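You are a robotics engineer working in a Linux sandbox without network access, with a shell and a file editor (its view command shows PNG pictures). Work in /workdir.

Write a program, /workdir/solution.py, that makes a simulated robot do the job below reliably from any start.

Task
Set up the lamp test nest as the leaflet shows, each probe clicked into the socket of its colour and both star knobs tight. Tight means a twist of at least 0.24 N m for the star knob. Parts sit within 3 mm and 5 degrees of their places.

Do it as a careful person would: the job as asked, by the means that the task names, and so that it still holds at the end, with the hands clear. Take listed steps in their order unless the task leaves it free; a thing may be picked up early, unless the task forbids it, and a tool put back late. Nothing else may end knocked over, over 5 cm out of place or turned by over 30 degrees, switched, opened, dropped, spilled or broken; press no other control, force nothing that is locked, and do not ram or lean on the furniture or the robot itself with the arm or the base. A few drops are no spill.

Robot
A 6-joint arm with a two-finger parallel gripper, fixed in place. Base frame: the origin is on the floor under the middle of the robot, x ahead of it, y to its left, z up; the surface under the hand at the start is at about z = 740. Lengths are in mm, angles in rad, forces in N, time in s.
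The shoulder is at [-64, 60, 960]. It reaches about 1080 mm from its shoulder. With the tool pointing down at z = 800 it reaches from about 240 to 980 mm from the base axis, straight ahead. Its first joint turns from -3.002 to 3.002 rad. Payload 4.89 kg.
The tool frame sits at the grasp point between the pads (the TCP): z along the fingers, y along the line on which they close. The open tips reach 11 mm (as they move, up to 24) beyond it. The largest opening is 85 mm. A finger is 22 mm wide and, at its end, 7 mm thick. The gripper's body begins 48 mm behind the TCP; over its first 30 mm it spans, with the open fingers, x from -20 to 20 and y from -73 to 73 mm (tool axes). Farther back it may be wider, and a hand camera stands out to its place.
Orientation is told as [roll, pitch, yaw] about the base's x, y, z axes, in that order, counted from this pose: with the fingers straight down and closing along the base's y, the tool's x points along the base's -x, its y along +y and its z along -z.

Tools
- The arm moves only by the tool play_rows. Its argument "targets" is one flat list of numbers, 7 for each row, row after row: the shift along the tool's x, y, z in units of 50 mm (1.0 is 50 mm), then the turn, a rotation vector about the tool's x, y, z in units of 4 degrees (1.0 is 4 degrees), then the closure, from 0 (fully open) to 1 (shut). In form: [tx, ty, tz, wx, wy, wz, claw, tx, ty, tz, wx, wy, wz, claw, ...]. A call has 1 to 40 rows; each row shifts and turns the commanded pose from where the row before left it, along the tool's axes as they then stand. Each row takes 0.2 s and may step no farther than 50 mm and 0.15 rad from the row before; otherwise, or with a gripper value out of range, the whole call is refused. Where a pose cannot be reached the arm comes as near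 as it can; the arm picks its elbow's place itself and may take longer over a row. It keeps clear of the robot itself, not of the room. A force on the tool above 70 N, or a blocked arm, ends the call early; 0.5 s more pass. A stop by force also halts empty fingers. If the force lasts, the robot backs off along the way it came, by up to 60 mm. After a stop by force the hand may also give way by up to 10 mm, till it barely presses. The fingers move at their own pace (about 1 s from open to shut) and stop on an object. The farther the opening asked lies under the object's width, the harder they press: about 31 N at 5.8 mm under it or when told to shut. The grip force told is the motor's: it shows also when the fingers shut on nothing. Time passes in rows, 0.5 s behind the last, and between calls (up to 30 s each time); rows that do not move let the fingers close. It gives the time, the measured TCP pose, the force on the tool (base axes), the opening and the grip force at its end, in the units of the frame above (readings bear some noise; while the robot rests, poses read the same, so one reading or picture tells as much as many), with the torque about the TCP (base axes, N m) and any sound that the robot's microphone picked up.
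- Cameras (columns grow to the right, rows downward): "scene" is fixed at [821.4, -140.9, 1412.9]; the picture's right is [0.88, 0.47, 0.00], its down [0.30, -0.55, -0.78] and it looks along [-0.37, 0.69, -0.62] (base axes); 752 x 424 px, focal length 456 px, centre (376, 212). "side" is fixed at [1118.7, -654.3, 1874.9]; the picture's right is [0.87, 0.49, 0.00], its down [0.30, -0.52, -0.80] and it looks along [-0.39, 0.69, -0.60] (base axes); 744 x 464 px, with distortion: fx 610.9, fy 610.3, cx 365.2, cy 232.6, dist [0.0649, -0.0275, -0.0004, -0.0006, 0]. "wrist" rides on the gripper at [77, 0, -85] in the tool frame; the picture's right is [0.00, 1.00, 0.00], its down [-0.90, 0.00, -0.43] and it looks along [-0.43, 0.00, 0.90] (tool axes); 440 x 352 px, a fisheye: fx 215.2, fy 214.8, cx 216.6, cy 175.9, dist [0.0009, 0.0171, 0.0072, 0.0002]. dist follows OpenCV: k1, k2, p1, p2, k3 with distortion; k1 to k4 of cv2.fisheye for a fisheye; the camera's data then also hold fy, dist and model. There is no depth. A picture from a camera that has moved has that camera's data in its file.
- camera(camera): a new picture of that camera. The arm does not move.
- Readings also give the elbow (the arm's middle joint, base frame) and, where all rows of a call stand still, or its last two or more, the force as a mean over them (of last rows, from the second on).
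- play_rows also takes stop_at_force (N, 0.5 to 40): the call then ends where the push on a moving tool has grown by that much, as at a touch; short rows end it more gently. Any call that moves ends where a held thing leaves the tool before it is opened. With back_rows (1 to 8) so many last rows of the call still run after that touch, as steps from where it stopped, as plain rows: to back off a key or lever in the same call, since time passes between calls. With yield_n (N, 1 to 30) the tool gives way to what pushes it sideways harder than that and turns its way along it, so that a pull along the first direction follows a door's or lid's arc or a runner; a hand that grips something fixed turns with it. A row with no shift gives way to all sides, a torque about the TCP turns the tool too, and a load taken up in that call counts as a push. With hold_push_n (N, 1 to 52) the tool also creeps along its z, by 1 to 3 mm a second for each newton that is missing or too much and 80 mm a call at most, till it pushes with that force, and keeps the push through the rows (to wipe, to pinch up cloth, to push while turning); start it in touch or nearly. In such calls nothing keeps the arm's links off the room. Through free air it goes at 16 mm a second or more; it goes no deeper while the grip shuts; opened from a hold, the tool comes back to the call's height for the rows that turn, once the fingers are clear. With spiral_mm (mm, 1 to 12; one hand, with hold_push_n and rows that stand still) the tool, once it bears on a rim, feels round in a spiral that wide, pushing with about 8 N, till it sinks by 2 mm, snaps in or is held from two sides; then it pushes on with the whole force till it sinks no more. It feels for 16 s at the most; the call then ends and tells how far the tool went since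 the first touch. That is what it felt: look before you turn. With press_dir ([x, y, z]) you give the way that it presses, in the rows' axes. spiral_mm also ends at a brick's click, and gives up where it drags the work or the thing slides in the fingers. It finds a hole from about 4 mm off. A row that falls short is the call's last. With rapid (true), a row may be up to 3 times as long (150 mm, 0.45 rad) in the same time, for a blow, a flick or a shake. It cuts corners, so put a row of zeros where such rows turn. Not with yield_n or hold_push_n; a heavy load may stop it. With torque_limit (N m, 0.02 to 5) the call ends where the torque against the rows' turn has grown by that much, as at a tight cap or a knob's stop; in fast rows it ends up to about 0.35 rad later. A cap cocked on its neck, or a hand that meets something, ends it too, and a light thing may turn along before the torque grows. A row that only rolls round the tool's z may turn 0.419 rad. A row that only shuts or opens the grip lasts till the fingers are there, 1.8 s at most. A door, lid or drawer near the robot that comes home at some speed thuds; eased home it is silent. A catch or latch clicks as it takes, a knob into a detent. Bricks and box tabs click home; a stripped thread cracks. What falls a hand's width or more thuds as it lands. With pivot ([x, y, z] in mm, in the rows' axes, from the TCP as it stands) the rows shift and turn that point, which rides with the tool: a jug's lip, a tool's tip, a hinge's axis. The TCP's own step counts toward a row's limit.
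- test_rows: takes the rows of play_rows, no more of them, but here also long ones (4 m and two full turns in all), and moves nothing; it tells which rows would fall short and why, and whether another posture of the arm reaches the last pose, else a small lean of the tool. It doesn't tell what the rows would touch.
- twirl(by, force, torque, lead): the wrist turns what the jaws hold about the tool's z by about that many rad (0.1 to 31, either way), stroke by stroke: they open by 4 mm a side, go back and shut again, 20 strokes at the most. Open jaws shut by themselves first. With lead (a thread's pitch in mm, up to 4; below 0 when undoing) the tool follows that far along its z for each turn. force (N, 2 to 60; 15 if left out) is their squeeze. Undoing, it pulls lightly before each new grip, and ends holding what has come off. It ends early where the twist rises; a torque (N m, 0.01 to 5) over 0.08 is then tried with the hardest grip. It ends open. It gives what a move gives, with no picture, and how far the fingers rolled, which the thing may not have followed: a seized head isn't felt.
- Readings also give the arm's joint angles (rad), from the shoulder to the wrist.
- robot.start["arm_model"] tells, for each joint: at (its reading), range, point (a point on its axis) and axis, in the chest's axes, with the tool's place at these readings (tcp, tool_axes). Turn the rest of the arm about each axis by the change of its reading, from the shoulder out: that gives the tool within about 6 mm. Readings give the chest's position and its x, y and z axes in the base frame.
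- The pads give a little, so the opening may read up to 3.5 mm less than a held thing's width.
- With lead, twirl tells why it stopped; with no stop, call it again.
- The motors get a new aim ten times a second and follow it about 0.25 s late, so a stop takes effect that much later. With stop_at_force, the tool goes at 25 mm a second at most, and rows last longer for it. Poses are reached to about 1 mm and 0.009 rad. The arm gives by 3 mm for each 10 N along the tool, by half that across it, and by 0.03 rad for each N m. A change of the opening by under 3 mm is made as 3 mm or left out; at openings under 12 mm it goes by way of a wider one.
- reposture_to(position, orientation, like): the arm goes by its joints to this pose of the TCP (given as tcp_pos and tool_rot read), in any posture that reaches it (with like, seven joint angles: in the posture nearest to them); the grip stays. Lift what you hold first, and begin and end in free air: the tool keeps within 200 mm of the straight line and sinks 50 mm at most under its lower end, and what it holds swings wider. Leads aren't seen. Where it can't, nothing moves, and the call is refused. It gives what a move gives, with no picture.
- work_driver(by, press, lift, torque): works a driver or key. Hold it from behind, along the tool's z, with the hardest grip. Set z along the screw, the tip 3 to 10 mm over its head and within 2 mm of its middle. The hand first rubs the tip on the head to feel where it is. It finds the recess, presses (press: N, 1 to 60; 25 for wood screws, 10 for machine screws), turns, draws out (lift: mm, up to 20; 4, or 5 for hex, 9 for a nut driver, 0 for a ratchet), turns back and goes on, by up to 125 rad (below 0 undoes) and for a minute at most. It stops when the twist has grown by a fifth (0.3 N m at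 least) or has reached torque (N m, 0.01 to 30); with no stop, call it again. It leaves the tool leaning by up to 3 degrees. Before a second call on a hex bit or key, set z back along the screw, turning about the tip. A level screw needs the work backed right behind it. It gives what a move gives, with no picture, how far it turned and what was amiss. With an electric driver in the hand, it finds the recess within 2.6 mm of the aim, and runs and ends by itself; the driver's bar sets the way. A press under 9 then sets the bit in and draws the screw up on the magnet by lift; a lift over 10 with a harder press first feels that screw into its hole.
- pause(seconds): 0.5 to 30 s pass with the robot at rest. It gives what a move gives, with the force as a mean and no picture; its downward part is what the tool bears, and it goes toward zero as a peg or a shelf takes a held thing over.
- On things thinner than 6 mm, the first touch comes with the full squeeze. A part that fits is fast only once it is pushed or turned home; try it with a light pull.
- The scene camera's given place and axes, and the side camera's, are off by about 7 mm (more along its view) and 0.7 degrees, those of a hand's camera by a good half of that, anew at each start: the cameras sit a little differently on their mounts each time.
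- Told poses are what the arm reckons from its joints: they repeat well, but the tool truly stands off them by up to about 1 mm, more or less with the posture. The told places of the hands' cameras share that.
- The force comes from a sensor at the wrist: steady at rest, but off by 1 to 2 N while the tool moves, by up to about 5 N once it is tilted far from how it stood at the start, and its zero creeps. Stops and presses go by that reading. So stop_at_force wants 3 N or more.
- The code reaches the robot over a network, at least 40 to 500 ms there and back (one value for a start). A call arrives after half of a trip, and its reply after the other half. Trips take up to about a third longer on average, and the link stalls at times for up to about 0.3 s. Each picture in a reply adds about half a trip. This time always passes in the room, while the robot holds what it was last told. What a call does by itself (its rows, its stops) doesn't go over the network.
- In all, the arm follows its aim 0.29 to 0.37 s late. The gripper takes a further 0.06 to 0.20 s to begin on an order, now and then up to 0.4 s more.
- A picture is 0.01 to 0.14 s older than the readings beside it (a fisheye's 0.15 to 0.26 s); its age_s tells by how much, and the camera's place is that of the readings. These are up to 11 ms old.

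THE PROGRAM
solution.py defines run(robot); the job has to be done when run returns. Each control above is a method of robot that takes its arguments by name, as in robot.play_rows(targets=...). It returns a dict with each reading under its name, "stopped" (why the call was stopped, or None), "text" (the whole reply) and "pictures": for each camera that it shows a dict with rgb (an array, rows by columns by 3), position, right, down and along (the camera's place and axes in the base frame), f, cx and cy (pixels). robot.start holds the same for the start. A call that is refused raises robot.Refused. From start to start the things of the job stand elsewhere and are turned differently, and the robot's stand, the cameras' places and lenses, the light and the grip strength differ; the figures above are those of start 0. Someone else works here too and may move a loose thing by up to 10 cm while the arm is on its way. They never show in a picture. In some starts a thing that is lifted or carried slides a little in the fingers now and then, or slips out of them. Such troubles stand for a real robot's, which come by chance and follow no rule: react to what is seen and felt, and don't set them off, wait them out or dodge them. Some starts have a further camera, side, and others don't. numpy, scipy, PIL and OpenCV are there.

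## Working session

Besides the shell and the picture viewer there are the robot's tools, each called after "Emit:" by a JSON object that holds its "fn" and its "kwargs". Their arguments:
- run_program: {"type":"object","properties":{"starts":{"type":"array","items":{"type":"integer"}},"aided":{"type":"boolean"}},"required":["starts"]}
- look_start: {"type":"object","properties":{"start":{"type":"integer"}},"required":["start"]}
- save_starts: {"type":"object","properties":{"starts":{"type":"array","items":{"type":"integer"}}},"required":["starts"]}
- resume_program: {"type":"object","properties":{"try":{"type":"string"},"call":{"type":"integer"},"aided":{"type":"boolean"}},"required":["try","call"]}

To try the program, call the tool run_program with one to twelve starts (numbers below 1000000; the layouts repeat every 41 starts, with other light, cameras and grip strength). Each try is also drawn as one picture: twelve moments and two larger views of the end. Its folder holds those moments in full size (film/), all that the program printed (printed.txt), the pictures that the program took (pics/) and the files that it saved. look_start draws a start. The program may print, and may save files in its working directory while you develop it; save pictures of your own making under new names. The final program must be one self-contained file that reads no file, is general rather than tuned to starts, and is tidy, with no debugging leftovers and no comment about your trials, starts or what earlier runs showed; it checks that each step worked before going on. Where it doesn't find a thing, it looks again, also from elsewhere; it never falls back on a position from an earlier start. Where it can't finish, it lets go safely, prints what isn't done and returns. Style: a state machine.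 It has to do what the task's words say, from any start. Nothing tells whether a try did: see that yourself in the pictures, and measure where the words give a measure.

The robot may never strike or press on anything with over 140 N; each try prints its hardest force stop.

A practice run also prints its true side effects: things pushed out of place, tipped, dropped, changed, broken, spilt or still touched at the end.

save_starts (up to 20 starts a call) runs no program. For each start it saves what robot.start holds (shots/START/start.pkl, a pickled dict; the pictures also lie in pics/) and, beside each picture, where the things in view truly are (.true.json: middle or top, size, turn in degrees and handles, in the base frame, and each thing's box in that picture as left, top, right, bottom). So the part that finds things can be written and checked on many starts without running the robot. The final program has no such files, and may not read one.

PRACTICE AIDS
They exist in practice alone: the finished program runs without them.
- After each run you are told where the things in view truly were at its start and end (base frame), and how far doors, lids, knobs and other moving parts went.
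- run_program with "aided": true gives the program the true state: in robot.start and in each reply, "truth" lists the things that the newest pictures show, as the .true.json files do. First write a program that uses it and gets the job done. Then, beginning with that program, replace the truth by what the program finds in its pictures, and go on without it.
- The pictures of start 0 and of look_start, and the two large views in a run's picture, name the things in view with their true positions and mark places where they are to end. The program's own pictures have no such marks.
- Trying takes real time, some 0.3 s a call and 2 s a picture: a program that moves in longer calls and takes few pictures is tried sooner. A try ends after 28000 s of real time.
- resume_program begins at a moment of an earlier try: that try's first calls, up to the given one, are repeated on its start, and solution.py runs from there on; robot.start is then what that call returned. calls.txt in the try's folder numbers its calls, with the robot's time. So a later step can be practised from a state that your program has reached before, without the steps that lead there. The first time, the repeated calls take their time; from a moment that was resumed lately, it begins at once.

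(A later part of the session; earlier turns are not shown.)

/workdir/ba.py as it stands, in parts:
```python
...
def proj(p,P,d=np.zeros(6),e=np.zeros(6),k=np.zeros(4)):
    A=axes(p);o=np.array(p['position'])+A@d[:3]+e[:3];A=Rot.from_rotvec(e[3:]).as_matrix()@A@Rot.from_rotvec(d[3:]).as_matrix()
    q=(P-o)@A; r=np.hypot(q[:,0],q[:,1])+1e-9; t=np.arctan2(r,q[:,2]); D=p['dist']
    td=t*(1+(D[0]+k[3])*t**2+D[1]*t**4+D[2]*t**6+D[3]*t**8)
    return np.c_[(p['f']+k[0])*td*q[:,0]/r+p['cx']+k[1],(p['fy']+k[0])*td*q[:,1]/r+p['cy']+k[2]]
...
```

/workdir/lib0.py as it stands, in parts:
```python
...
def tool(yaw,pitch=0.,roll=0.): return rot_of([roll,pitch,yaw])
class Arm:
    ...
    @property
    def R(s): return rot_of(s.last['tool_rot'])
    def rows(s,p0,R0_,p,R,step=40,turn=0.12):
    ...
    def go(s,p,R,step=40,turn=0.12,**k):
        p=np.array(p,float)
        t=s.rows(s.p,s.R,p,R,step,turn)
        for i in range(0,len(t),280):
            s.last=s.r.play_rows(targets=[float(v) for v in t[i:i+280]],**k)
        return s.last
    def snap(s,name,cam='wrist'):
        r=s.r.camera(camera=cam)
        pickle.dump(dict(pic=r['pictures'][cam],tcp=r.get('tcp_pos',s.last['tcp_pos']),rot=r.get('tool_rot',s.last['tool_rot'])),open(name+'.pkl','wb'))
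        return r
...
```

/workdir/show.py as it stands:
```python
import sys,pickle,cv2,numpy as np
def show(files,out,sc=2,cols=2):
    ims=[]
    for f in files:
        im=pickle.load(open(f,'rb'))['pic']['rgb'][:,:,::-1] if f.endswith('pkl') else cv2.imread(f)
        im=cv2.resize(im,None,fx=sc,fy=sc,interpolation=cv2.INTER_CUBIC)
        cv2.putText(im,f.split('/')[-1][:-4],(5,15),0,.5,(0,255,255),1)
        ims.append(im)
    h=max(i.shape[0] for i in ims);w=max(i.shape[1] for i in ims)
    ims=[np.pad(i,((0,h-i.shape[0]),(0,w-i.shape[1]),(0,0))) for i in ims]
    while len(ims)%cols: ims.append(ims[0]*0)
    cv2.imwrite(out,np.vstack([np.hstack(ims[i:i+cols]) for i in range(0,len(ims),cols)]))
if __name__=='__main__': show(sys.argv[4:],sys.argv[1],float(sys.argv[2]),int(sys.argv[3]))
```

View /workdir/v/a.png

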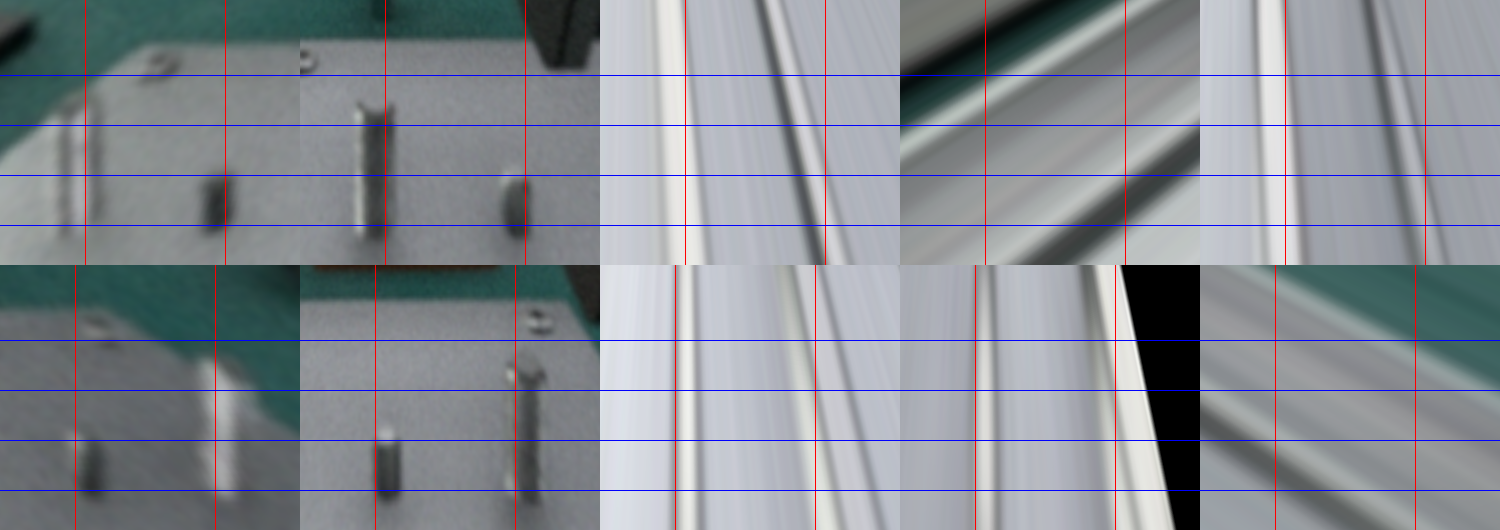

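```bash
cd /workdir; cat > m3.py <<'E'
from ba import *
x=np.load('x0.npy');d=x[6:12]
L=lambda n,r='007':pickle.load(open(f'runs/{r}_start0/{n}.pkl','rb'))['pic']
def plane(p,o,a,b,ra,rb,s=5,g=.7):
    U,V=np.meshgrid(np.arange(ra[0],ra[1],1/s),np.arange(rb[1],rb[0],-1/s))
    q=proj(p,np.array(o)+U.reshape(-1,1)*a+V.reshape(-1,1)*b,d).astype(np.float32).reshape(U.shape+(2,))
    im=cv2.remap(p['rgb'][:,:,::-1].copy(),q[...,0],q[...,1],cv2.INTER_CUBIC);im=np.uint8(255*(im/255.)**g)
    ov=im.copy()
    for t in range(-200,201,10):
        cv2.line(ov,(int((t-ra[0])*s),0),(int((t-ra[0])*s),2000),(0,0,255) if t==0 else (255,255,255));cv2.line(ov,(0,int((rb[1]-t)*s)),(2000,int((rb[1]-t)*s)),(0,0,255) if t==0 else (255,255,255))
    return cv2.addWeighted(im,.7,ov,.3,0)
def dirs(y): y=np.radians(y); return np.array([np.cos(y),np.sin(y),0]),np.array([-np.sin(y),np.cos(y),0])
Z=np.array([0,0,1.])
def mosaic(rows,f):
    rows=[np.hstack([np.pad(i,((0,max(j.shape[0] for j in r)-i.shape[0]),(0,4),(0,0))) for i in r]) for r in rows];w=max(r.shape[1] for r in rows)
    cv2.imwrite(f,np.vstack([np.pad(r,((0,4),(0,w-r.shape[1]),(0,0))) for r in rows]))
if __name__=='__main__':
    a,b=dirs(-139);J=np.array([734,274,740.4])
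    r1=[plane(L('j2'),J+Z*12,a,b,(-50,50),(-30,30)),plane(L('j2'),J+Z*50,a,b,(-10,50),(-30,30)),plane(L('j1'),J-22*b,a,Z,(-50,50),(-5,55)),plane(L('j0'),J+Z*12,a,b,(-50,50),(-30,30))]
    a,b=dirs(-45);K=np.array([397,347,740.4]);g,h=dirs(125+180);S=np.array([526,677,740.4])
    r2=[plane(L('k0'),K+Z*23,a,b,(-25,25),(-25,25),6),plane(L('k1'),K,a,Z,(-25,25),(-10,40),6,.5),plane(L('g0'),[582,621,747.4],*dirs(125),(-25,25),(-12,12),10),plane(L('s0'),S,a,Z,(-20,20),(-5,50),6),plane(L('c14'),S,a,Z,(-20,20),(-5,50),6)]
    r3=[plane(L('r0'),[304,785,750],a,b,(-80,80),(-80,80),3),plane(L('r0'),[304,785,765],a,b,(-80,80),(-80,80),3),plane(L('r1'),[304,785,750],a,b,(-80,80),(-80,80),3)]
    mosaic([r1,r2,r3],'v/a.png')
E
python3 m3.py
```

```text
(no output)
```

View /workdir/v/a.png

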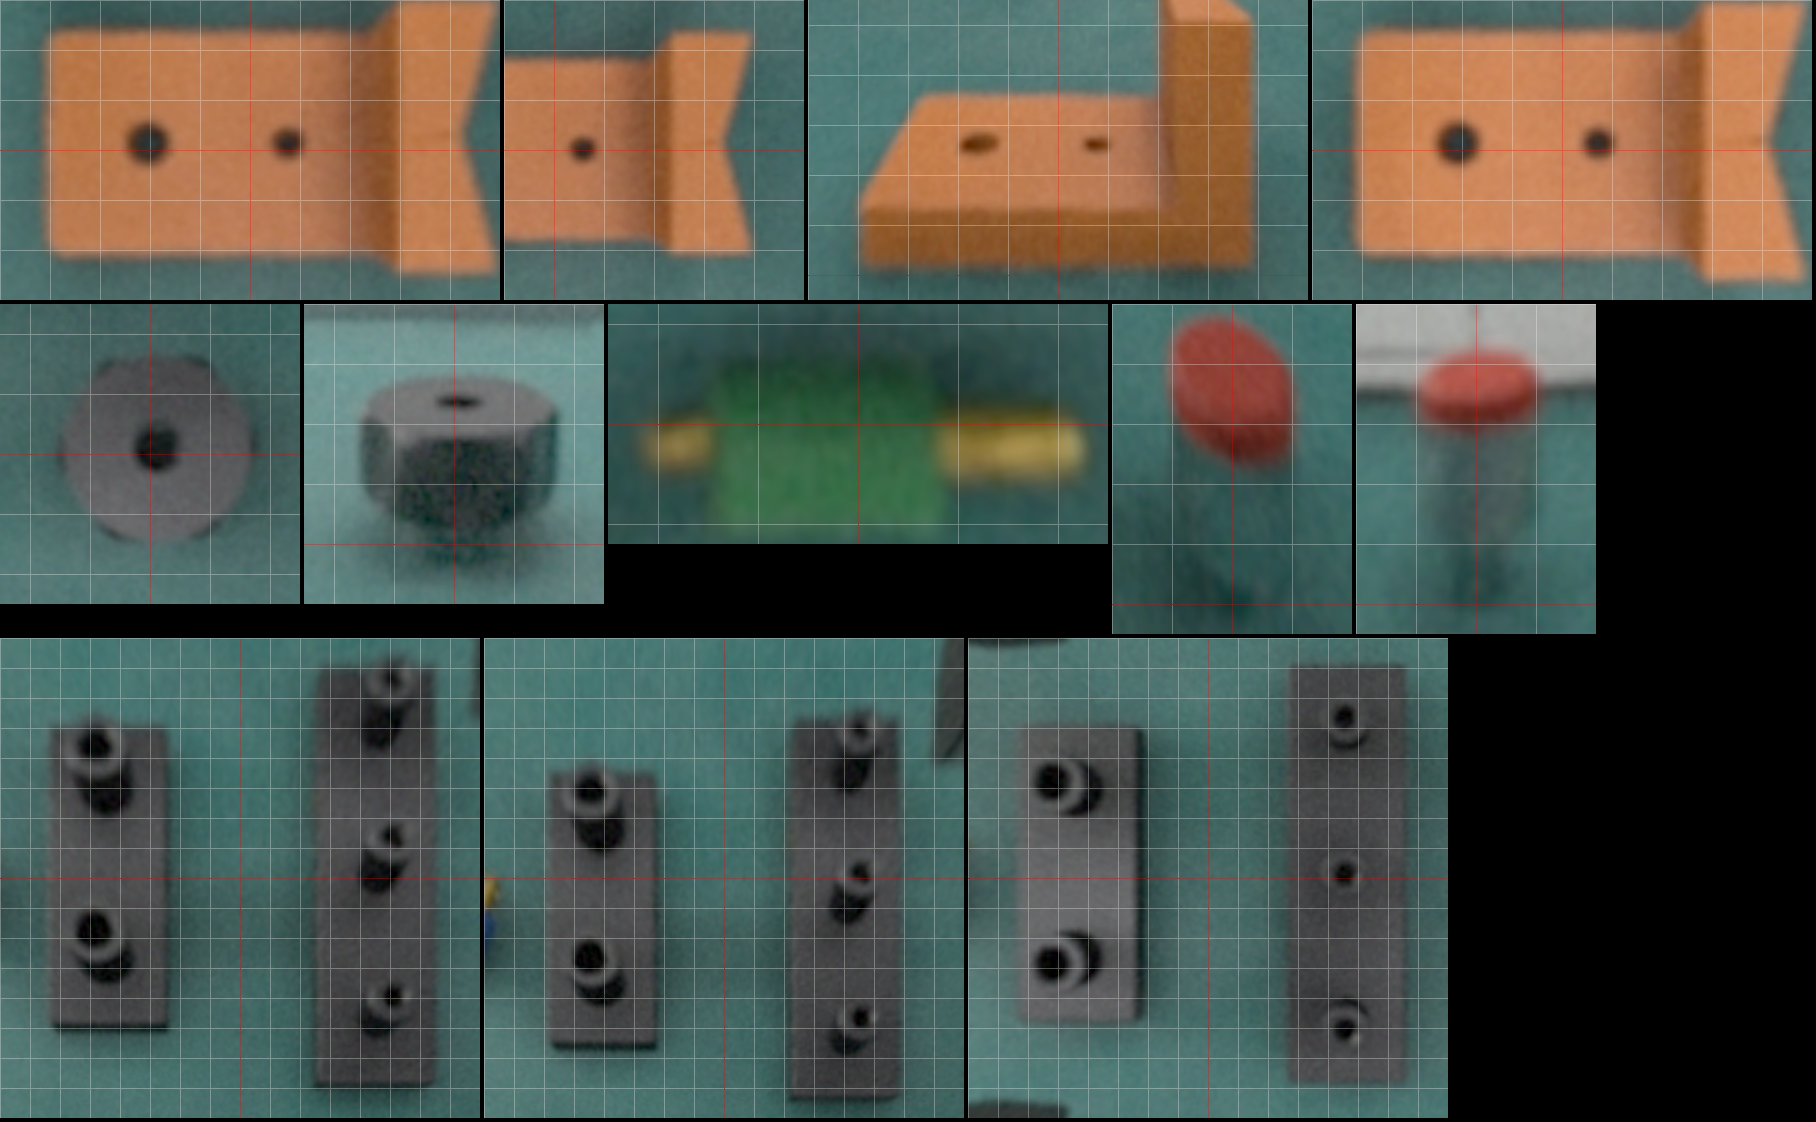

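```bash
cd /workdir; cat > solution.py <<'E'
import sys; sys.path.insert(0,'/workdir')
from lib0 import *
def run(robot):
    a=Arm(robot)
    def rep(n,r=None):
        r=r or a.last; a.last=r
        print(n,r['time'],r['tcp_pos'],r['tool_rot'],'F',r['force'],'M',r['moment'],'o',r['opening'],r['grasp_force'],r['stopped'],{k:v for k,v in r.items() if k not in STD})
    STD=set(robot.start)|{"joints allow a turn about the tool's z of",'mean force'}
    R=tool(np.radians(45))
    a.go([330,430,900],R);rep('go')
    for i in range(3): rep('zero',robot.play_rows(targets=[0,0,0,0,0,0,0]))
    for i in range(5): rep('+0.3y',robot.play_rows(targets=[0,0.006,0,0,0,0,0]))
    for i in range(5): rep('-0.3y',robot.play_rows(targets=[0,-0.006,0,0,0,0,0]))
    for i in range(3): rep('+0.2deg',robot.play_rows(targets=[0,0,0,0,0.05,0,0]))
    for i in range(3):
        a.go([330,430,900],R);rep('again')
    for c in (.2,.4,.6,.7,.8,1.):
        rep('claw%g'%c,robot.play_rows(targets=[0,0,0,0,0,0,c])); a.snap('w%d'%(c*10))
    for c in (1.,.7,0.):
        a.claw=c;a.go([330,430,775],R);rep('near')
        a.go([330,430,745],R,step=2,stop_at_force=4);rep('touch')
        rep('rest',robot.pause(seconds=.5))
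        rep('zero',robot.play_rows(targets=[0,0,0,0,0,0,c]))
        rep('up5',robot.play_rows(targets=[0,0,-.1,0,0,0,c]))
        a.go([330,430,780],R)
E
```

```text
(no output)
```

Emit:
{"fn": "run_program", "kwargs": {"starts": [0]}}

```text
start 0: the program ran to its end; ended at 53 s after 50 calls; force stops 0; side effects: none; picture: runs/008_start0/film.png
truly, at the start (base frame, mm): rest post middle [526.0, 677.0, 759.0], turned -70.0 degrees; nest jaw middle [734.0, 274.0, 765.0], turned -139.0 degrees; rest post middle [477.0, 730.0, 759.0], turned 6.0 degrees; nest jaw middle [673.0, 572.0, 765.0], turned 136.0 degrees; blue test probe middle [232.0, 847.0, 747.0], turned 19.0 degrees; yellow test probe middle [255.0, 914.0, 747.0], turned -133.0 degrees; green test probe middle [582.0, 621.0, 747.0], turned 125.0 degrees; star knob middle [397.0, 347.0, 751.0], turned 18.0 degrees; star knob middle [762.0, 437.0, 751.0], turned 2.0 degrees
truly, at the end (base frame, mm): rest post middle [526.0, 677.0, 759.0], turned -70.0 degrees; nest jaw middle [734.0, 274.0, 765.0], turned -139.0 degrees; rest post middle [477.0, 730.0, 759.0], turned 6.0 degrees; nest jaw middle [673.0, 572.0, 765.0], turned 136.0 degrees; blue test probe middle [232.0, 847.0, 747.0], turned 19.0 degrees; yellow test probe middle [255.0, 914.0, 747.0], turned -133.0 degrees; green test probe middle [582.0, 621.0, 747.0], turned 125.0 degrees; star knob middle [397.0, 347.0, 751.0], turned 18.0 degrees; star knob middle [762.0, 437.0, 751.0], turned 2.0 degrees; probe rack middle [336.0, 753.0, 752.0], turned -45.0 degrees; post rack middle [272.0, 817.0, 752.0], turned -45.0 degrees
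ch 32.1 [330.0, 430.1, 764.3] [0.007, -0.002, 0.786] F [-0.3, -0.3, 0.4] M [0.04, -0.04, -0.01] o 0.0 23.1 stopped in row 8: the force on the tool changed by as much as was asked; the commanded pose now lies on the row's line, as far along as the tool got {'stopped in row 8': "the force on the tool changed by as much as was asked; the commanded pose now lies on the row's line, as far along as the tool got"}
rest 33.2 [330.0, 430.1, 764.3] [0.007, -0.003, 0.786] F [-0.1, -0.1, 0.4] M [0.02, -0.02, 0.0] o 0.0 22.9 None {}
zero 34.3 [330.0, 430.1, 764.3] [0.007, -0.003, 0.786] F [-0.2, -0.1, 0.3] M [0.02, -0.03, -0.01] o 0.0 22.7 None {}
up5 35.2 [330.0, 430.1, 769.8] [0.007, -0.002, 0.786] F [-0.1, 0.1, -0.1] M [-0.02, -0.01, -0.01] o 0.0 22.8 None {}
near 37.7 [330.0, 430.2, 775.3] [-0.002, 0.0, 0.785] F [0.0, 0.3, 0.0] M [-0.03, -0.01, -0.01] o 25.9 0.1 None {}
touch 39.9 [330.0, 430.3, 764.4] [-0.002, 0.0, 0.785] F [-0.5, 0.1, 0.7] M [-0.04, -0.04, 0.0] o 25.9 0.0 stopped in row 8: the force on the tool changed by as much as was asked; the commanded pose now lies on the row's line, as far along as the tool got {'stopped in row 8': "the force on the tool changed by as much as was asked; the commanded pose now lies on the row's line, as far along as the tool got"}
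rest 41.0 [330.0, 430.4, 764.4] [-0.002, 0.0, 0.785] F [-0.3, 0.3, 0.3] M [-0.05, -0.04, 0.01] o 25.9 0.1 None {}
zero 41.9 [330.0, 430.4, 764.4] [-0.002, 0.0, 0.785] F [-0.1, 0.2, 0.3] M [-0.04, -0.01, 0.0] o 25.9 0.1 None {}
up5 42.8 [330.2, 430.1, 769.4] [-0.002, 0.0, 0.785] F [-0.1, 0.0, -0.6] M [0.0, -0.02, -0.01] o 25.9 0.0 None {}
near 45.5 [330.0, 430.3, 775.2] [0.003, -0.002, 0.785] F [-0.1, -0.1, -0.3] M [0.02, -0.02, 0.0] o 85.0 0.0 None {}
touch 49.1 [329.8, 430.3, 751.5] [0.003, -0.002, 0.785] F [-0.6, 0.3, 1.2] M [-0.04, -0.08, 0.0] o 85.0 0.6 stopped in row 15: the force on the tool changed by as much as was asked; the commanded pose now lies on the row's line, as far along as the tool got {'stopped in row 15': "the force on the tool changed by as much as was asked; the commanded pose now lies on the row's line, as far along as the tool got"}
rest 50.2 [329.9, 430.3, 751.5] [0.003, -0.002, 0.785] F [-0.7, 0.1, 1.1] M [-0.02, -0.06, 0.0] o 85.0 0.0 None {}
zero 51.1 [329.9, 430.3, 751.5] [0.003, -0.002, 0.785] F [-0.6, 0.3, 0.9] M [-0.04, -0.06, 0.0] o 85.0 0.1 None {}
up5 52.0 [329.9, 430.2, 756.5] [0.003, -0.002, 0.785] F [-0.4, 0.1, 0.1] M [-0.01, -0.05, -0.02] o 85.0 0.0 None {}
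```

```bash
cd /workdir; cat $(ls -d runs/* | tail -1)/printed.txt | cut -c1-220 | head -32
```

```text
go 2.1 [330.0, 429.6, 899.3] [0.0, 0.0, 0.787] F [-0.1, 0.3, 0.2] M [-0.04, -0.02, 0.0] o 85.0 0.0 None {}
zero 3.1 [329.5, 429.8, 899.6] [-0.002, -0.002, 0.786] F [-0.2, 0.3, 0.2] M [-0.05, -0.03, -0.01] o 85.0 0.0 None {}
zero 4.0 [329.5, 429.8, 899.6] [-0.002, -0.002, 0.786] F [-0.3, 0.4, 0.3] M [-0.07, -0.05, 0.0] o 85.0 0.0 None {}
zero 4.9 [329.5, 429.7, 899.6] [-0.002, -0.002, 0.786] F [-0.2, 0.2, 0.1] M [-0.03, -0.02, -0.01] o 85.0 0.1 None {}
+0.3y 5.8 [329.5, 429.8, 899.6] [-0.002, -0.002, 0.786] F [-0.2, 0.3, 0.1] M [-0.06, -0.03, 0.0] o 85.0 0.1 None {}
+0.3y 6.7 [329.0, 430.7, 899.7] [-0.002, -0.002, 0.786] F [-0.2, 0.1, 0.1] M [-0.01, -0.03, -0.02] o 85.0 0.1 None {}
+0.3y 7.7 [329.0, 430.7, 899.8] [-0.002, -0.002, 0.786] F [-0.1, 0.1, 0.2] M [-0.01, -0.02, -0.01] o 85.0 0.1 None {}
+0.3y 8.6 [329.0, 430.7, 899.8] [-0.002, -0.002, 0.786] F [-0.5, 0.1, 0.1] M [-0.01, -0.07, -0.01] o 85.0 0.1 None {}
+0.3y 9.5 [329.0, 430.7, 899.8] [-0.002, -0.002, 0.786] F [-0.2, 0.3, 0.0] M [-0.04, -0.03, -0.01] o 85.0 0.0 None {}
-0.3y 10.5 [329.0, 430.7, 899.8] [-0.002, -0.002, 0.786] F [-0.3, 0.3, -0.1] M [-0.04, -0.05, -0.01] o 85.0 0.1 None {}
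-0.3y 11.4 [329.0, 430.7, 899.8] [-0.002, -0.002, 0.786] F [-0.2, 0.0, 0.0] M [0.0, -0.03, 0.0] o 85.0 0.1 None {}
-0.3y 12.3 [329.0, 430.7, 899.8] [-0.002, -0.002, 0.786] F [-0.4, 0.1, 0.0] M [-0.02, -0.05, -0.01] o 85.0 0.1 None {}
-0.3y 13.2 [329.0, 430.7, 899.8] [-0.002, -0.002, 0.786] F [-0.3, 0.0, -0.1] M [-0.01, -0.04, -0.01] o 85.0 0.2 None {}
-0.3y 14.2 [329.7, 429.6, 899.7] [-0.002, -0.002, 0.786] F [-0.2, 0.5, 0.1] M [-0.06, -0.02, 0.0] o 85.0 0.0 None {}
+0.2deg 15.1 [329.7, 429.6, 899.7] [-0.002, -0.002, 0.786] F [-0.1, 0.4, 0.1] M [-0.04, -0.02, -0.01] o 85.0 0.0 None {}
+0.2deg 16.0 [329.7, 429.6, 899.6] [0.0, 0.007, 0.785] F [-0.1, -0.1, 0.0] M [0.01, 0.0, -0.01] o 85.0 0.0 None {}
+0.2deg 17.0 [329.8, 429.7, 899.7] [0.0, 0.007, 0.785] F [0.0, 0.1, 0.1] M [-0.01, 0.01, -0.01] o 85.0 0.0 None {}
again 17.9 [330.8, 429.9, 900.8] [0.0, 0.007, 0.785] F [0.0, 0.2, 0.2] M [-0.03, -0.01, -0.01] o 85.0 0.1 None {}
again 18.8 [329.0, 430.4, 899.9] [-0.002, -0.002, 0.786] F [-0.1, 0.2, 0.0] M [-0.03, -0.01, -0.02] o 85.0 0.0 None {}
again 19.7 [330.4, 430.1, 899.6] [-0.002, 0.0, 0.786] F [-0.2, 0.1, -0.2] M [-0.01, -0.04, 0.0] o 85.0 0.1 None {}
claw0.2 21.1 [330.4, 430.1, 899.6] [-0.002, 0.0, 0.786] F [-0.2, -0.1, -0.1] M [0.01, -0.03, -0.02] o 68.2 0.1 None {}
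claw0.4 22.5 [330.4, 430.1, 899.6] [-0.002, 0.0, 0.786] F [0.0, -0.1, 0.0] M [0.02, -0.01, -0.01] o 51.1 0.1 None {}
claw0.6 24.0 [330.4, 430.1, 899.6] [-0.002, 0.0, 0.786] F [-0.3, 0.0, 0.0] M [0.0, -0.04, -0.01] o 34.3 0.0 None {}
claw0.7 25.2 [330.4, 430.1, 899.6] [-0.002, 0.0, 0.786] F [-0.2, -0.1, -0.1] M [0.01, -0.04, -0.01] o 25.2 0.0 None {}
claw0.8 26.7 [330.4, 430.1, 899.6] [-0.002, 0.0, 0.786] F [-0.3, -0.1, -0.2] M [0.01, -0.05, -0.01] o 17.1 0.0 None {}
claw1 28.3 [330.4, 430.1, 899.6] [-0.002, 0.0, 0.786] F [-0.3, 0.0, -0.1] M [0.0, -0.05, -0.01] o 0.0 22.8 None {}
near 30.0 [329.7, 429.8, 775.1] [-0.002, 0.0, 0.786] F [0.0, 0.3, 0.5] M [-0.04, 0.02, 0.0] o 0.0 22.3 None {}
touch 32.1 [330.0, 430.1, 764.3] [0.007, -0.002, 0.786] F [-0.3, -0.3, 0.4] M [0.04, -0.04, -0.01] o 0.0 23.1 stopped in row 8: the force on the tool changed by as much as was asked; the commanded pose now lies on the ro
rest 33.2 [330.0, 430.1, 764.3] [0.007, -0.003, 0.786] F [-0.1, -0.1, 0.4] M [0.02, -0.02, 0.0] o 0.0 22.9 None {}
zero 34.3 [330.0, 430.1, 764.3] [0.007, -0.003, 0.786] F [-0.2, -0.1, 0.3] M [0.02, -0.03, -0.01] o 0.0 22.7 None {}
up5 35.2 [330.0, 430.1, 769.8] [0.007, -0.002, 0.786] F [-0.1, 0.1, -0.1] M [-0.02, -0.01, -0.01] o 0.0 22.8 None {}
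near 37.7 [330.0, 430.2, 775.3] [-0.002, 0.0, 0.785] F [0.0, 0.3, 0.0] M [-0.03, -0.01, -0.01] o 25.9 0.1 None {}
```

```bash
cd /workdir; mkdir -p src; cat > src/10_geom.py <<'E'
# ---------------------------------------------------------------- geometry

X, Y, Z = np.eye(3)
FINGERS_DOWN = np.diag([-1.0, 1.0, -1.0])


def unit(v):
    return v / max(np.linalg.norm(v), 1e-12)


def spin(rotvec):
    return cv2.Rodrigues(np.asarray(rotvec, float))[0]


def rotvec_of(R):
    return Rotation.from_matrix(R).as_rotvec()


def heading(angle):
    return np.array([math.cos(angle), math.sin(angle), 0.0])


def bearing(v):
    return math.atan2(v[1], v[0])


def wrap(angle):
    return (angle + math.pi) % (2 * math.pi) - math.pi


def swing(a, b):
    """The smallest rotation vector that takes direction a to direction b."""
    axis = np.cross(a, b)
    return unit(axis) * math.atan2(np.linalg.norm(axis), a @ b)


def span(a, b):
    """Distance on the bench's plane."""
    return math.hypot(a[0] - b[0], a[1] - b[1])


def hand(yaw, lean=0.0):
    """Tool axes with the camera behind the heading yaw; a positive lean swings the fingers ahead."""
    return spin(Z * yaw) @ spin(-Y * lean) @ FINGERS_DOWN


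class Pose:
    def __init__(self, p, R=None):
        self.p = np.array(p, float)
        self.R = np.eye(3) if R is None else np.array(R, float)

    def __matmul__(self, other):
        return Pose(self.p + self.R @ other.p, self.R @ other.R)

    def __call__(self, points):
        return np.asarray(points, float) @ self.R.T + self.p

    def inv(self):
        return Pose(-self.R.T @ self.p, self.R.T)

    def local(self, points):
        return (np.asarray(points, float) - self.p) @ self.R

    def shifted(self, by):
        return Pose(self.p + by, self.R)

    def at_height(self, z):
        return Pose([self.p[0], self.p[1], z], self.R)

    def nudged(self, step):
        """Shifted by step[:3] and turned about its own origin by step[3:]."""
        return Pose(self.p + step[:3], spin(step[3:]) @ self.R)
E
cat > src/20_arm.py <<'E'
# ---------------------------------------------------------------- the arm

class Setback(Exception):
    """A step did not work out; the state machine decides how to go on."""


class Kinematics:
    """The arm's chain, from robot.start["arm_model"]."""

    def __init__(self, start):
        model = start["arm_model"]
        chest = Pose(start["chest position"], np.array(start["chest axes"]).T)
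        self.live = [i for i, (low, high) in enumerate(model["range"]) if high > low]
        self.at = np.array(model["at"])[self.live]
        self.range = np.array(model["range"])[self.live]
        self.points = chest(np.array(model["point"])[self.live])
        self.axes = np.array([unit(chest.R @ model["axis"][i]) for i in self.live])
        self.tool = chest @ Pose(model["tcp"], Rotation.from_matrix(np.array(model["tool_axes"]).T).as_matrix())
        self.foot = self.points[0]

    def forward(self, q):
        """The tool's pose, and each joint's point and axis."""
        R, p, points, axes = np.eye(3), np.zeros(3), [], []
        for point, axis, turn in zip(self.points, self.axes, q - self.at):
            points.append(p + R @ point)
            axes.append(R @ axis)
            R = R @ spin(axis * turn)
            p = points[-1] - R @ point
        return Pose(p, R) @ self.tool, np.array(points), np.array(axes)

    def solve(self, pose, q):
        """Joint angles near q that reach the pose with room to spare, else None."""
        for _ in range(25):
            tool, points, axes = self.forward(q)
            error = np.r_[pose.p - tool.p, 300 * cv2.Rodrigues(pose.R @ tool.R.T)[0].ravel()]
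            if np.linalg.norm(error) < 0.5:
                within = (q > self.range[:, 0] + 0.08).all() and (q < self.range[:, 1] - 0.08).all()
                return q if within and q[2] > 0.4 and abs(math.sin(q[4])) > 0.3 else None
            J = np.vstack([np.cross(axes, tool.p - points).T, 300 * axes.T])
            step = np.linalg.solve(J.T @ J + 30 * np.eye(6), J.T @ error)
            q = q + step * min(1.0, 0.4 / np.abs(step).max())
        return None

    def split(self, pose):
        """The tool's lean (a rotation vector) and its yaw, counted so that the wrist stays in its range."""
        lean = swing(-Z, pose.R[:, 2])
        ahead = bearing(pose.p - 240 * pose.R[:, 2] - self.foot) - 0.2
        yaw = bearing(-(spin(-lean) @ pose.R)[:, 0])
        return lean, ahead + wrap(yaw - ahead)

    def between(self, a, b, stride, turn):
        """Poses along the straight way from a to b."""
        (lean_a, yaw_a), (lean_b, yaw_b) = self.split(a), self.split(b)
        angle = abs(yaw_b - yaw_a) + np.linalg.norm(lean_b - lean_a)
        count = max(1, math.ceil(np.linalg.norm(b.p - a.p) / stride), math.ceil(angle / turn))
        return [Pose(a.p + t * (b.p - a.p), spin(lean_a + t * (lean_b - lean_a)) @ hand(yaw_a + t * (yaw_b - yaw_a)))
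                for t in np.arange(1, count + 1) / count]


class Arm:
    """Moves in the base frame, on top of the robot's rows."""

    def __init__(self, robot):
        self.robot = robot
        self.kin = Kinematics(robot.start)
        self.read(robot.start)
        self.aim, self.settled = self.pose, 1
        self.closure = min(1.0, max(0.0, 1 - self.opening / FULL_OPENING))

    def read(self, reply):
        self.reply = reply
        self.pose = Pose(reply["tcp_pos"], Rotation.from_euler("xyz", reply["tool_rot"]).as_matrix() @ FINGERS_DOWN)
        self.q = np.array(reply["joint angles"])[self.kin.live]
        self.opening = reply["opening"]
        self.force = np.array(reply.get("mean force", reply["force"]))
        self.stopped = reply["stopped"]
        self.text = reply["text"]

    def call(self, control, **options):
        """Runs a control that chooses its own way; the aim is then where the tool stands."""
        self.read(getattr(self.robot, control)(**options))
        self.aim, self.settled = self.pose, 1

    def rows(self, poses):
        rows, last = [], self.aim
        for pose in poses:
            step = last.inv() @ pose
            rows += [*(step.p / 50), *(rotvec_of(step.R) / math.radians(4)), self.closure]
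            last = pose
        return [float(value) for value in rows]

    def follow(self, poses, **guard):
        """Plays the poses; false if the robot stopped on the way."""
        for first in range(0, len(poses), 40):
            batch, start = poses[first:first + 40], self.aim
            self.read(self.robot.play_rows(targets=self.rows(batch), **guard))
            end = batch[-1]
            miss = end.inv() @ self.pose
            if self.stopped or np.linalg.norm(miss.p) > 3:
                way = unit(end.p - start.p)
                on_line = Pose(start.p + way * ((self.pose.p - start.p) @ way), start.R)
                straight = np.linalg.norm(on_line.p - self.pose.p) < 2.5 and np.allclose(start.R, end.R, atol=1e-3)
                self.aim, self.settled = (on_line, self.settled) if straight else (self.pose, 1)
                if self.stopped:
                    return False
            elif np.linalg.norm(end.p - start.p) > 8 and not guard:
                self.settled += 1
                self.aim = end @ Pose(miss.p / self.settled, spin(rotvec_of(miss.R) / self.settled))
            else:
                self.aim = end
        return True

    def move(self, *stations, stride=36.0, turn=0.12):
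        """A free move through the stations, eased at its end."""
        poses, last = [], self.aim
        for station in stations:
            poses += self.kin.between(last, station, stride, turn)
            last = station
        before = poses[-2] if len(poses) > 1 else self.aim
        poses[-1:] = self.kin.between(before, last, stride / 2, turn / 2) + [last]
        if not self.follow(poses):
            raise Setback("the arm was stopped on its way: " + str(self.stopped))

    def feel(self, goal, force, stride=5.0):
        """A guarded straight move; true if the tool touched something before the goal."""
        return not self.follow(self.kin.between(self.aim, goal, stride, 0.05), stop_at_force=force)

    def press(self, way, force, seconds=1.0, **options):
        """Pushes along a direction of the base frame with a steady force."""
        still = self.rows([self.aim] * math.ceil(seconds / 0.2))
        self.call("play_rows", targets=still, hold_push_n=force, press_dir=[float(v) for v in way @ self.aim.R], **options)

    def set_opening(self, width):
        self.closure = min(1.0, max(0.0, 1 - width / FULL_OPENING))
        self.follow([self.aim])

    def rest(self, seconds=0.5):
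        self.read(self.robot.pause(seconds=seconds))
E
cat > src/00_head.py <<'E'
"""Sets up the lamp test nest: probes, rest posts, jaws and star knobs, in the leaflet's order."""

import math

import cv2
import numpy as np
from scipy.ndimage import map_coordinates
from scipy.optimize import least_squares
from scipy.spatial.transform import Rotation

FULL_OPENING = 85.0
E
cat > lib.py <<'E'
import glob,pickle
for _f in sorted(glob.glob('/workdir/src/*.py')): exec(compile(open(_f).read(),_f,'exec'))
STD={'stopped','text','time','tcp_pos','tool_rot','force','moment','opening','grasp_force','joint angles','elbow','chest position','chest axes',"joints allow a turn about the tool's z of",'mean force','pictures','truth'}
def rep(a,n,full=False):
    r=a.reply
    print(n,r['time'],r['tcp_pos'],r['tool_rot'],'F',r['force'],'M',r['moment'],'o',r['opening'],r['grasp_force'],(r['stopped'] or '')[:150],{k:str(v)[:200] for k,v in r.items() if k not in STD and not k.startswith('stopped')})
def snap(a,name,cam='wrist'):
    r=a.robot.camera(camera=cam)
    pickle.dump(dict(pic=r['pictures'][cam],reply={k:v for k,v in a.reply.items() if k!='pictures'},truth=r.get('truth')),open(name+'.pkl','wb'))
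E
cat > solution.py <<'E'
import sys; sys.path.insert(0,'/workdir')
from lib import *
def run(robot):
    a=Arm(robot); d=np.radians
    PL=Pose([496.1,566.0,756],spin(Z*d(-45)))
    def over(p,R,z=880): a.move(a.aim.at_height(max(z,a.aim.p[2])),Pose([p[0],p[1],z],R))
    # probe: vertical pick, stage
    R=hand(d(125)); P=np.array([582,621,747.])-3*heading(d(125))
    a.set_opening(30); over(P,R); a.move(Pose(P+Z*35,R)); a.feel(Pose(P+Z*19.5,R),4); rep(a,'at'); a.set_opening(0); rep(a,'grip')
    a.move(a.aim.at_height(850)); snap(a,'p_held')
    S=np.array([370,430,747.]); R=hand(d(-45))
    over(S,R,850); a.move(Pose(S+Z*30,R)); a.feel(Pose(S+Z*15,R),3); rep(a,'laid'); a.set_opening(30); a.move(a.aim.at_height(850))
    al=d(55); R=hand(d(135),al)
    R=hand(d(-45+180),-al)
    g=Pose(S-R[:,2]*14+Z*0,R); g.p[2]=740+24.5*np.cos(al)+11*np.sin(al)+1.2
    g.p[:2]=(S-heading(d(-45))*11)[:2]
    a.move(g.shifted(Z*80)); a.move(g.shifted(Z*25)); snap(a,'p_pre'); rep(a,'pre'); print(a.q)
    a.feel(g,4); rep(a,'at'); a.set_opening(0); rep(a,'grip'); snap(a,'p_grip')
    tip=a.pose.local(S+heading(d(-45))*24); ax=heading(d(-45))@a.pose.R; print(tip,ax)
    a.move(a.aim.at_height(860)); snap(a,'p_up')
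    R=hand(d(45),d(35)); T=PL([34,28,15]); g=Pose(T-R@tip,R); print(R@ax)
    a.move(g.at_height(860)); a.move(g.shifted(Z*6)); snap(a,'p_hover'); snap(a,'p_sc','scene'); rep(a,'hover'); print(g.p)
    a.feel(g.shifted(-Z*16),5,2); rep(a,'in'); snap(a,'p_in')
    a.press(-Z,10,1,spiral_mm=3); rep(a,'spiral'); print(a.text)
    a.press(-Z,20,1); rep(a,'20')
    a.press(-Z,30,1); rep(a,'30')
    a.set_opening(30); rep(a,'open'); a.move(a.aim.shifted(-a.aim.R[:,2]*50)); snap(a,'p_done')
    # post
    R=hand(d(45)); P=np.array([526,677,740.])
    over(P,R); a.set_opening(40); a.move(Pose(P+Z*70,R)); a.feel(Pose(P+Z*42,R),4); a.set_opening(0); rep(a,'grip'); tip=a.pose.local(P)
    a.move(a.aim.at_height(860)); snap(a,'s_held'); g=Pose(PL([52,-24,15])-R@tip,R)
    a.move(g.at_height(860),g.shifted(Z*6)); snap(a,'s_hover'); print(g.p); a.feel(g.shifted(-Z*16),5,2); rep(a,'in')
    a.press(-Z,10,1,spiral_mm=3); rep(a,'spiral'); a.press(-Z,20,1); rep(a,'20')
    a.set_opening(40); a.move(a.aim.at_height(880)); snap(a,'s_done')
    # jaw
    J=Pose([734,274,740],spin(Z*d(-139))); G=Pose([22,0,22+4],hand(0)); g=J@G
    G=Pose([22,0,22+4],hand(d(180))); g=J@G
    a.set_opening(66); over(g.p,g.R); a.move(g.shifted(Z*55)); a.feel(g,4); a.set_opening(0); rep(a,'grip'); G=J.inv()@a.pose
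    a.move(a.aim.at_height(860)); snap(a,'j_held'); g=PL@Pose([120,0,0],spin(Z*np.pi))@G
    a.move(g.at_height(860),g.shifted(Z*30)); snap(a,'j_hover'); print(g.p); a.feel(g.shifted(-Z*3),5,2); rep(a,'in')
    a.press(-Z,10,1,spiral_mm=3); rep(a,'spiral')
    a.set_opening(60); a.move(a.aim.at_height(880)); snap(a,'j_done')
    # knob
    P=np.array([397,347,740.]); R=hand(d(45))
    over(P,R); a.set_opening(54); a.move(Pose(P+Z*60,R)); a.feel(Pose(P+Z*33,R),4); a.set_opening(0); rep(a,'grip'); tip=a.pose.local(P)
    a.move(a.aim.at_height(860)); snap(a,'k_held'); R=hand(d(-45)); g=Pose(PL([140,0,12])-R@tip,R)
    R=hand(d(135)); g=Pose(PL([140,0,12])-R@tip,R)
    a.move(g.at_height(860),g.shifted(Z*20)); snap(a,'k_hover'); print(g.p); a.feel(g.shifted(-Z*3),5,2); rep(a,'in')
    a.press(-Z,6,1,spiral_mm=3); rep(a,'spiral')
    for i in range(4):
        a.call('twirl',by=25.,torque=.35,lead=1.25); rep(a,'twirl'); snap(a,'k_%d'%i)
        if 'twist' in a.text: break
    a.move(a.aim.at_height(880)); snap(a,'k_done')
E
```

```text
(no output)
```

Emit:
{"fn": "run_program", "kwargs": {"starts": [0], "aided": true}}

```text
start 0: the program crashed; ended at 18 s after 8 calls; force stops 0; side effects: none; picture: runs/009_start0/film.png
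truly, at the start (base frame, mm): rest post middle [526.0, 677.0, 759.0], turned -70.0 degrees; nest jaw middle [734.0, 274.0, 765.0], turned -139.0 degrees; rest post middle [477.0, 730.0, 759.0], turned 6.0 degrees; nest jaw middle [673.0, 572.0, 765.0], turned 136.0 degrees; blue test probe middle [232.0, 847.0, 747.0], turned 19.0 degrees; yellow test probe middle [255.0, 914.0, 747.0], turned -133.0 degrees; green test probe middle [582.0, 621.0, 747.0], turned 125.0 degrees; star knob middle [397.0, 347.0, 751.0], turned 18.0 degrees; star knob middle [762.0, 437.0, 751.0], turned 2.0 degrees
truly, at the end (base frame, mm): rest post middle [526.0, 677.0, 759.0], turned -70.0 degrees; nest jaw middle [734.0, 274.0, 765.0], turned -139.0 degrees; rest post middle [477.0, 730.0, 759.0], turned 6.0 degrees; nest jaw middle [673.0, 572.0, 765.0], turned 136.0 degrees; blue test probe middle [232.0, 847.0, 747.0], turned 19.0 degrees; yellow test probe middle [255.0, 914.0, 747.0], turned -133.0 degrees; green test probe middle [447.0, 489.0, 747.0], turned 115.0 degrees; star knob middle [397.0, 347.0, 751.0], turned 18.0 degrees; star knob middle [762.0, 437.0, 751.0], turned 2.0 degrees; probe rack middle [336.0, 753.0, 752.0], turned -45.0 degrees; leaflet middle [711.0, 757.0, 873.0], turned -41.0 degrees; post rack middle [272.0, 817.0, 752.0], turned -45.0 degrees
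at 9.9 [583.8, 618.6, 766.7] [0.004, 0.002, 2.18] F [0.1, 0.1, 0.0] M [-0.01, 0.02, -0.01] o 30.4 0.1  {}
grip 11.7 [583.7, 618.5, 766.6] [-0.005, 0.003, 2.188] F [0.1, 0.2, 0.1] M [-0.04, 0.02, -0.01] o 14.0 30.9  {}
Traceback (most recent call last):
  File "solution.py", line 12, in run
    over(S,R,850); a.move(Pose(S+Z*30,R)); a.feel(Pose(S+Z*15,R),3); rep(a,'laid'); a.set_opening(30); a.move(a.aim.at_height(850))
    ~~~~^^^^^^^^^
  File "solution.py", line 6, in over
    def over(p,R,z=880): a.move(a.aim.at_height(max(z,a.aim.p[2])),Pose([p[0],p[1],z],R))
                         ~~~~~~^^^^^^^^^^^^^^^^^^^^^^^^^^^^^^^^^^^^^^^^^^^^^^^^^^^^^^^^^^
  File "/workdir/src/20_arm.py", line 122, in move
    raise Setback("the arm was stopped on its way: " + str(self.stopped))
lib.Setback: the arm was stopped on its way: stopped in row 17: the held thing left the tool; the commanded pose is now the measured one
```

```bash
cd /workdir; cat $(ls -d runs/* | tail -1)/printed.txt | cut -c1-420 | head -42
```

```text
at 9.9 [583.8, 618.6, 766.7] [0.004, 0.002, 2.18] F [0.1, 0.1, 0.0] M [-0.01, 0.02, -0.01] o 30.4 0.1  {}
grip 11.7 [583.7, 618.5, 766.6] [-0.005, 0.003, 2.188] F [0.1, 0.2, 0.1] M [-0.04, 0.02, -0.01] o 14.0 30.9  {}
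Traceback (most recent call last):
  File "solution.py", line 12, in run
    over(S,R,850); a.move(Pose(S+Z*30,R)); a.feel(Pose(S+Z*15,R),3); rep(a,'laid'); a.set_opening(30); a.move(a.aim.at_height(850))
    ~~~~^^^^^^^^^
  File "solution.py", line 6, in over
    def over(p,R,z=880): a.move(a.aim.at_height(max(z,a.aim.p[2])),Pose([p[0],p[1],z],R))
                         ~~~~~~^^^^^^^^^^^^^^^^^^^^^^^^^^^^^^^^^^^^^^^^^^^^^^^^^^^^^^^^^^
  File "/workdir/src/20_arm.py", line 122, in move
    raise Setback("the arm was stopped on its way: " + str(self.stopped))
lib.Setback: the arm was stopped on its way: stopped in row 17: the held thing left the tool; the commanded pose is now the measured one
```

```bash
cd /workdir; R=runs/009_start0; cat $R/calls.txt; python3 show.py v/a.png 1.5 2 $R/p_held.pkl $R/film/11*.png
```

```text
1 1.5 s play_rows
2 6.7 s play_rows
3 8.4 s play_rows
4 9.9 s play_rows
5 11.7 s play_rows
6 13.4 s play_rows
7 13.4 s camera
8 17.4 s play_rows
```

View /workdir/v/a.png

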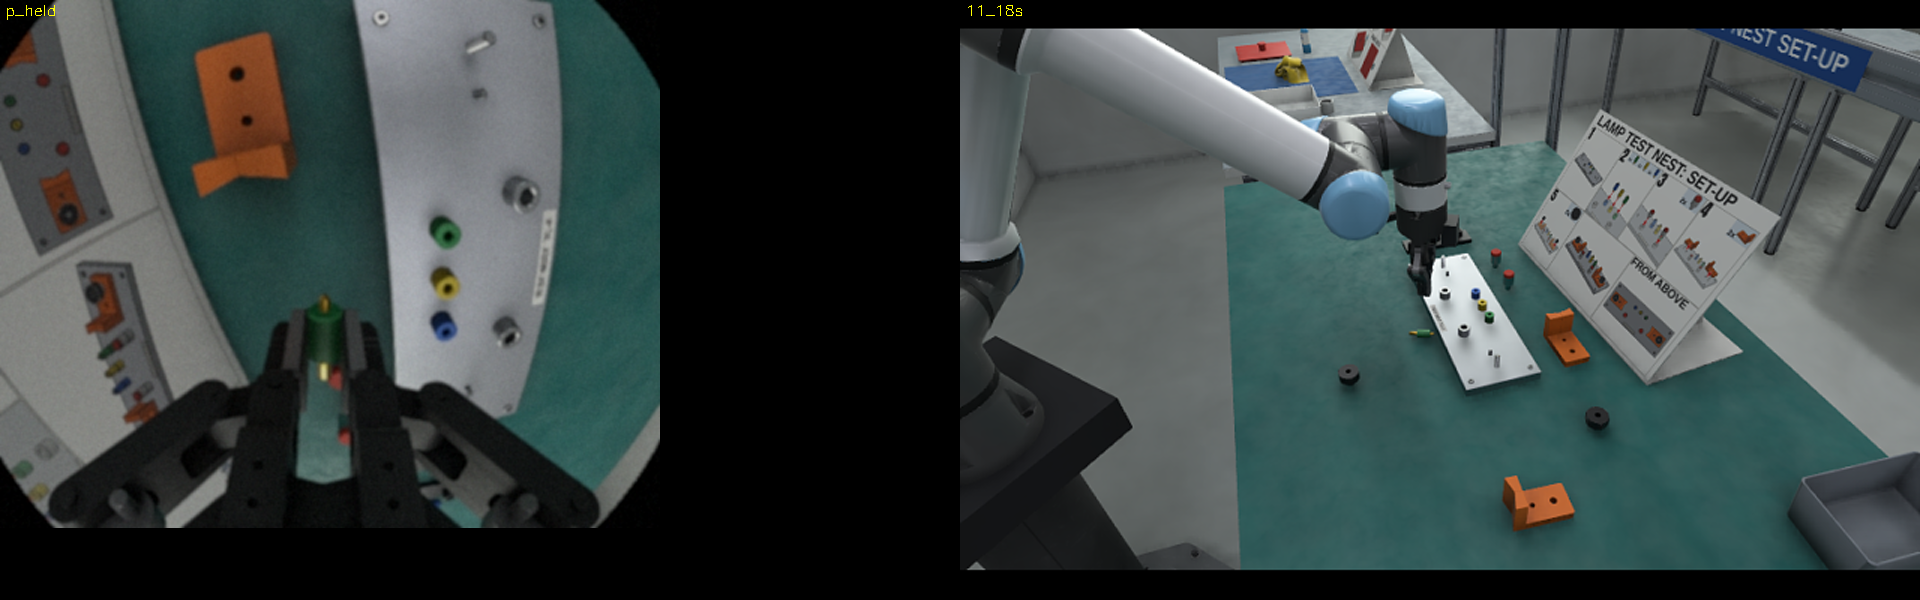

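Emit:
{"fn": "run_program", "kwargs": {"starts": [41], "aided": true}}

```text
start 41: the program ran to its end; ended at 322 s after 80 calls; force stops 0; side effects: none; picture: runs/010_start41/film.png
truly, at the start (base frame, mm): rest post middle [526.0, 677.0, 759.0], turned -70.0 degrees; nest jaw middle [734.0, 274.0, 765.0], turned -139.0 degrees; rest post middle [477.0, 730.0, 759.0], turned 6.0 degrees; nest jaw middle [673.0, 572.0, 765.0], turned 136.0 degrees; blue test probe middle [232.0, 847.0, 747.0], turned 19.0 degrees; yellow test probe middle [255.0, 914.0, 747.0], turned -133.0 degrees; green test probe middle [582.0, 621.0, 747.0], turned 125.0 degrees; star knob middle [397.0, 347.0, 751.0], turned 18.0 degrees; star knob middle [762.0, 437.0, 751.0], turned 2.0 degrees
truly, at the end (base frame, mm): rest post middle [515.0, 512.0, 776.0], turned -70.0 degrees; nest jaw middle [579.0, 481.0, 781.0], turned 135.0 degrees; rest post middle [477.0, 730.0, 759.0], turned 6.0 degrees; nest jaw middle [673.0, 572.0, 765.0], turned 136.0 degrees; blue test probe middle [232.0, 847.0, 747.0], turned 19.0 degrees; yellow test probe middle [255.0, 914.0, 747.0], turned -133.0 degrees; green test probe middle [539.0, 562.0, 778.0], turned -131.0 degrees; star knob middle [594.0, 467.0, 779.0], turned 100.0 degrees; star knob middle [762.0, 437.0, 751.0], turned 2.0 degrees; leaflet middle [711.0, 757.0, 873.0], turned -41.0 degrees; probe rack middle [336.0, 753.0, 752.0], turned -45.0 degrees
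36.2  {}
[516.05888629 512.60046813 812.90033933]
in 80.9 [515.5, 512.1, 810.8] [-0.002, 0.0, 0.787] F [-1.0, -0.2, 0.4] M [-0.02, -0.03, 0.01] o 19.9 36.0 stopped in row 7: the force on the tool changed by as much as was asked; the commanded pose now lies on the row's line, as far along as the tool got {}
spiral 83.6 [515.0, 512.1, 798.7] [-0.002, 0.002, 0.787] F [0.4, 0.4, 2.0] M [-0.05, 0.06, 0.01] o 19.9 35.9 stopped in row 5: it sank and bears again, or is held from two sides; the commanded pose is now the measured one {'the tool went since the first touch': '[-0.2, 0.0, -11.9]'}
20 85.4 [515.0, 512.1, 798.7] [-0.002, -0.002, 0.787] F [-4.1, -2.9, 18.0] M [-0.07, -0.03, 0.02] o 19.9 35.6  {}
grip 101.2 [717.9, 259.7, 766.1] [0.0, -0.003, 0.719] F [0.4, 0.3, 0.4] M [-0.03, 0.06, 0.01] o 44.0 35.3  {}
[565.5645686  496.21044989 782.1       ]
in 111.7 [565.2, 496.1, 782.1] [0.0, -0.002, -0.783] F [-0.1, 0.3, 0.3] M [-0.02, -0.03, 0.02] o 44.0 35.1 stopped in row 17: the force on the tool changed by as much as was asked; the commanded pose now lies on the row's line, as far along as the tool got {}
spiral 116.7 [564.0, 495.7, 782.5] [0.011, -0.005, -0.778] F [1.1, 0.5, 0.2] M [-0.01, 0.07, 0.04] o 44.0 35.5 stopped in row 5: it sank and bears again, or is held from two sides; the commanded pose is now the measured one {'the tool went since the first touch': '[-1.2, -0.3, 0.3]'}
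grip 130.4 [396.4, 347.3, 773.7] [-0.003, 0.003, 0.784] F [0.3, 0.3, 0.8] M [-0.02, 0.06, 0.03] o 33.9 35.5  {}
[594.938765   466.4046328  801.70096593]
in 139.3 [594.2, 466.3, 809.2] [-0.002, 0.004, 2.353] F [0.7, 0.0, 0.8] M [-0.05, 0.12, 0.01] o 33.9 35.8 stopped in row 10: the force on the tool changed by as much as was asked; the commanded pose now lies on the row's line, as far along as the tool got {}
spiral 156.6 [594.4, 466.4, 807.5] [0.002, 0.0, 2.342] F [-4.4, -3.7, 6.0] M [0.0, -0.09, -0.03] o 33.9 35.5  {'the tool went since the first touch': '[0.1, 0.0, -1.7]'}
twirl 225.9 [594.2, 466.8, 804.6] [0.007, -0.004, -2.014] F [0.3, 0.6, 0.4] M [-0.08, 0.04, 0.01] o 50.4 0.0  {'fingers rolled': '20.071', 'strokes': '7'}
twirl 293.9 [594.3, 466.8, 801.6] [-0.002, -0.002, -2.187] F [0.4, 0.4, 0.5] M [-0.04, 0.04, 0.01] o 50.4 0.1  {'fingers rolled': '15.882', 'strokes': '6'}
twirl 320.3 [594.5, 466.5, 801.7] [-0.003, 0.012, -0.082] F [0.4, 0.9, 0.6] M [-0.11, 0.02, 0.01] o 50.1 0.0 the twist at the wrist rose to the torque asked for {'fingers rolled': '1.798', 'strokes': '3'}
```

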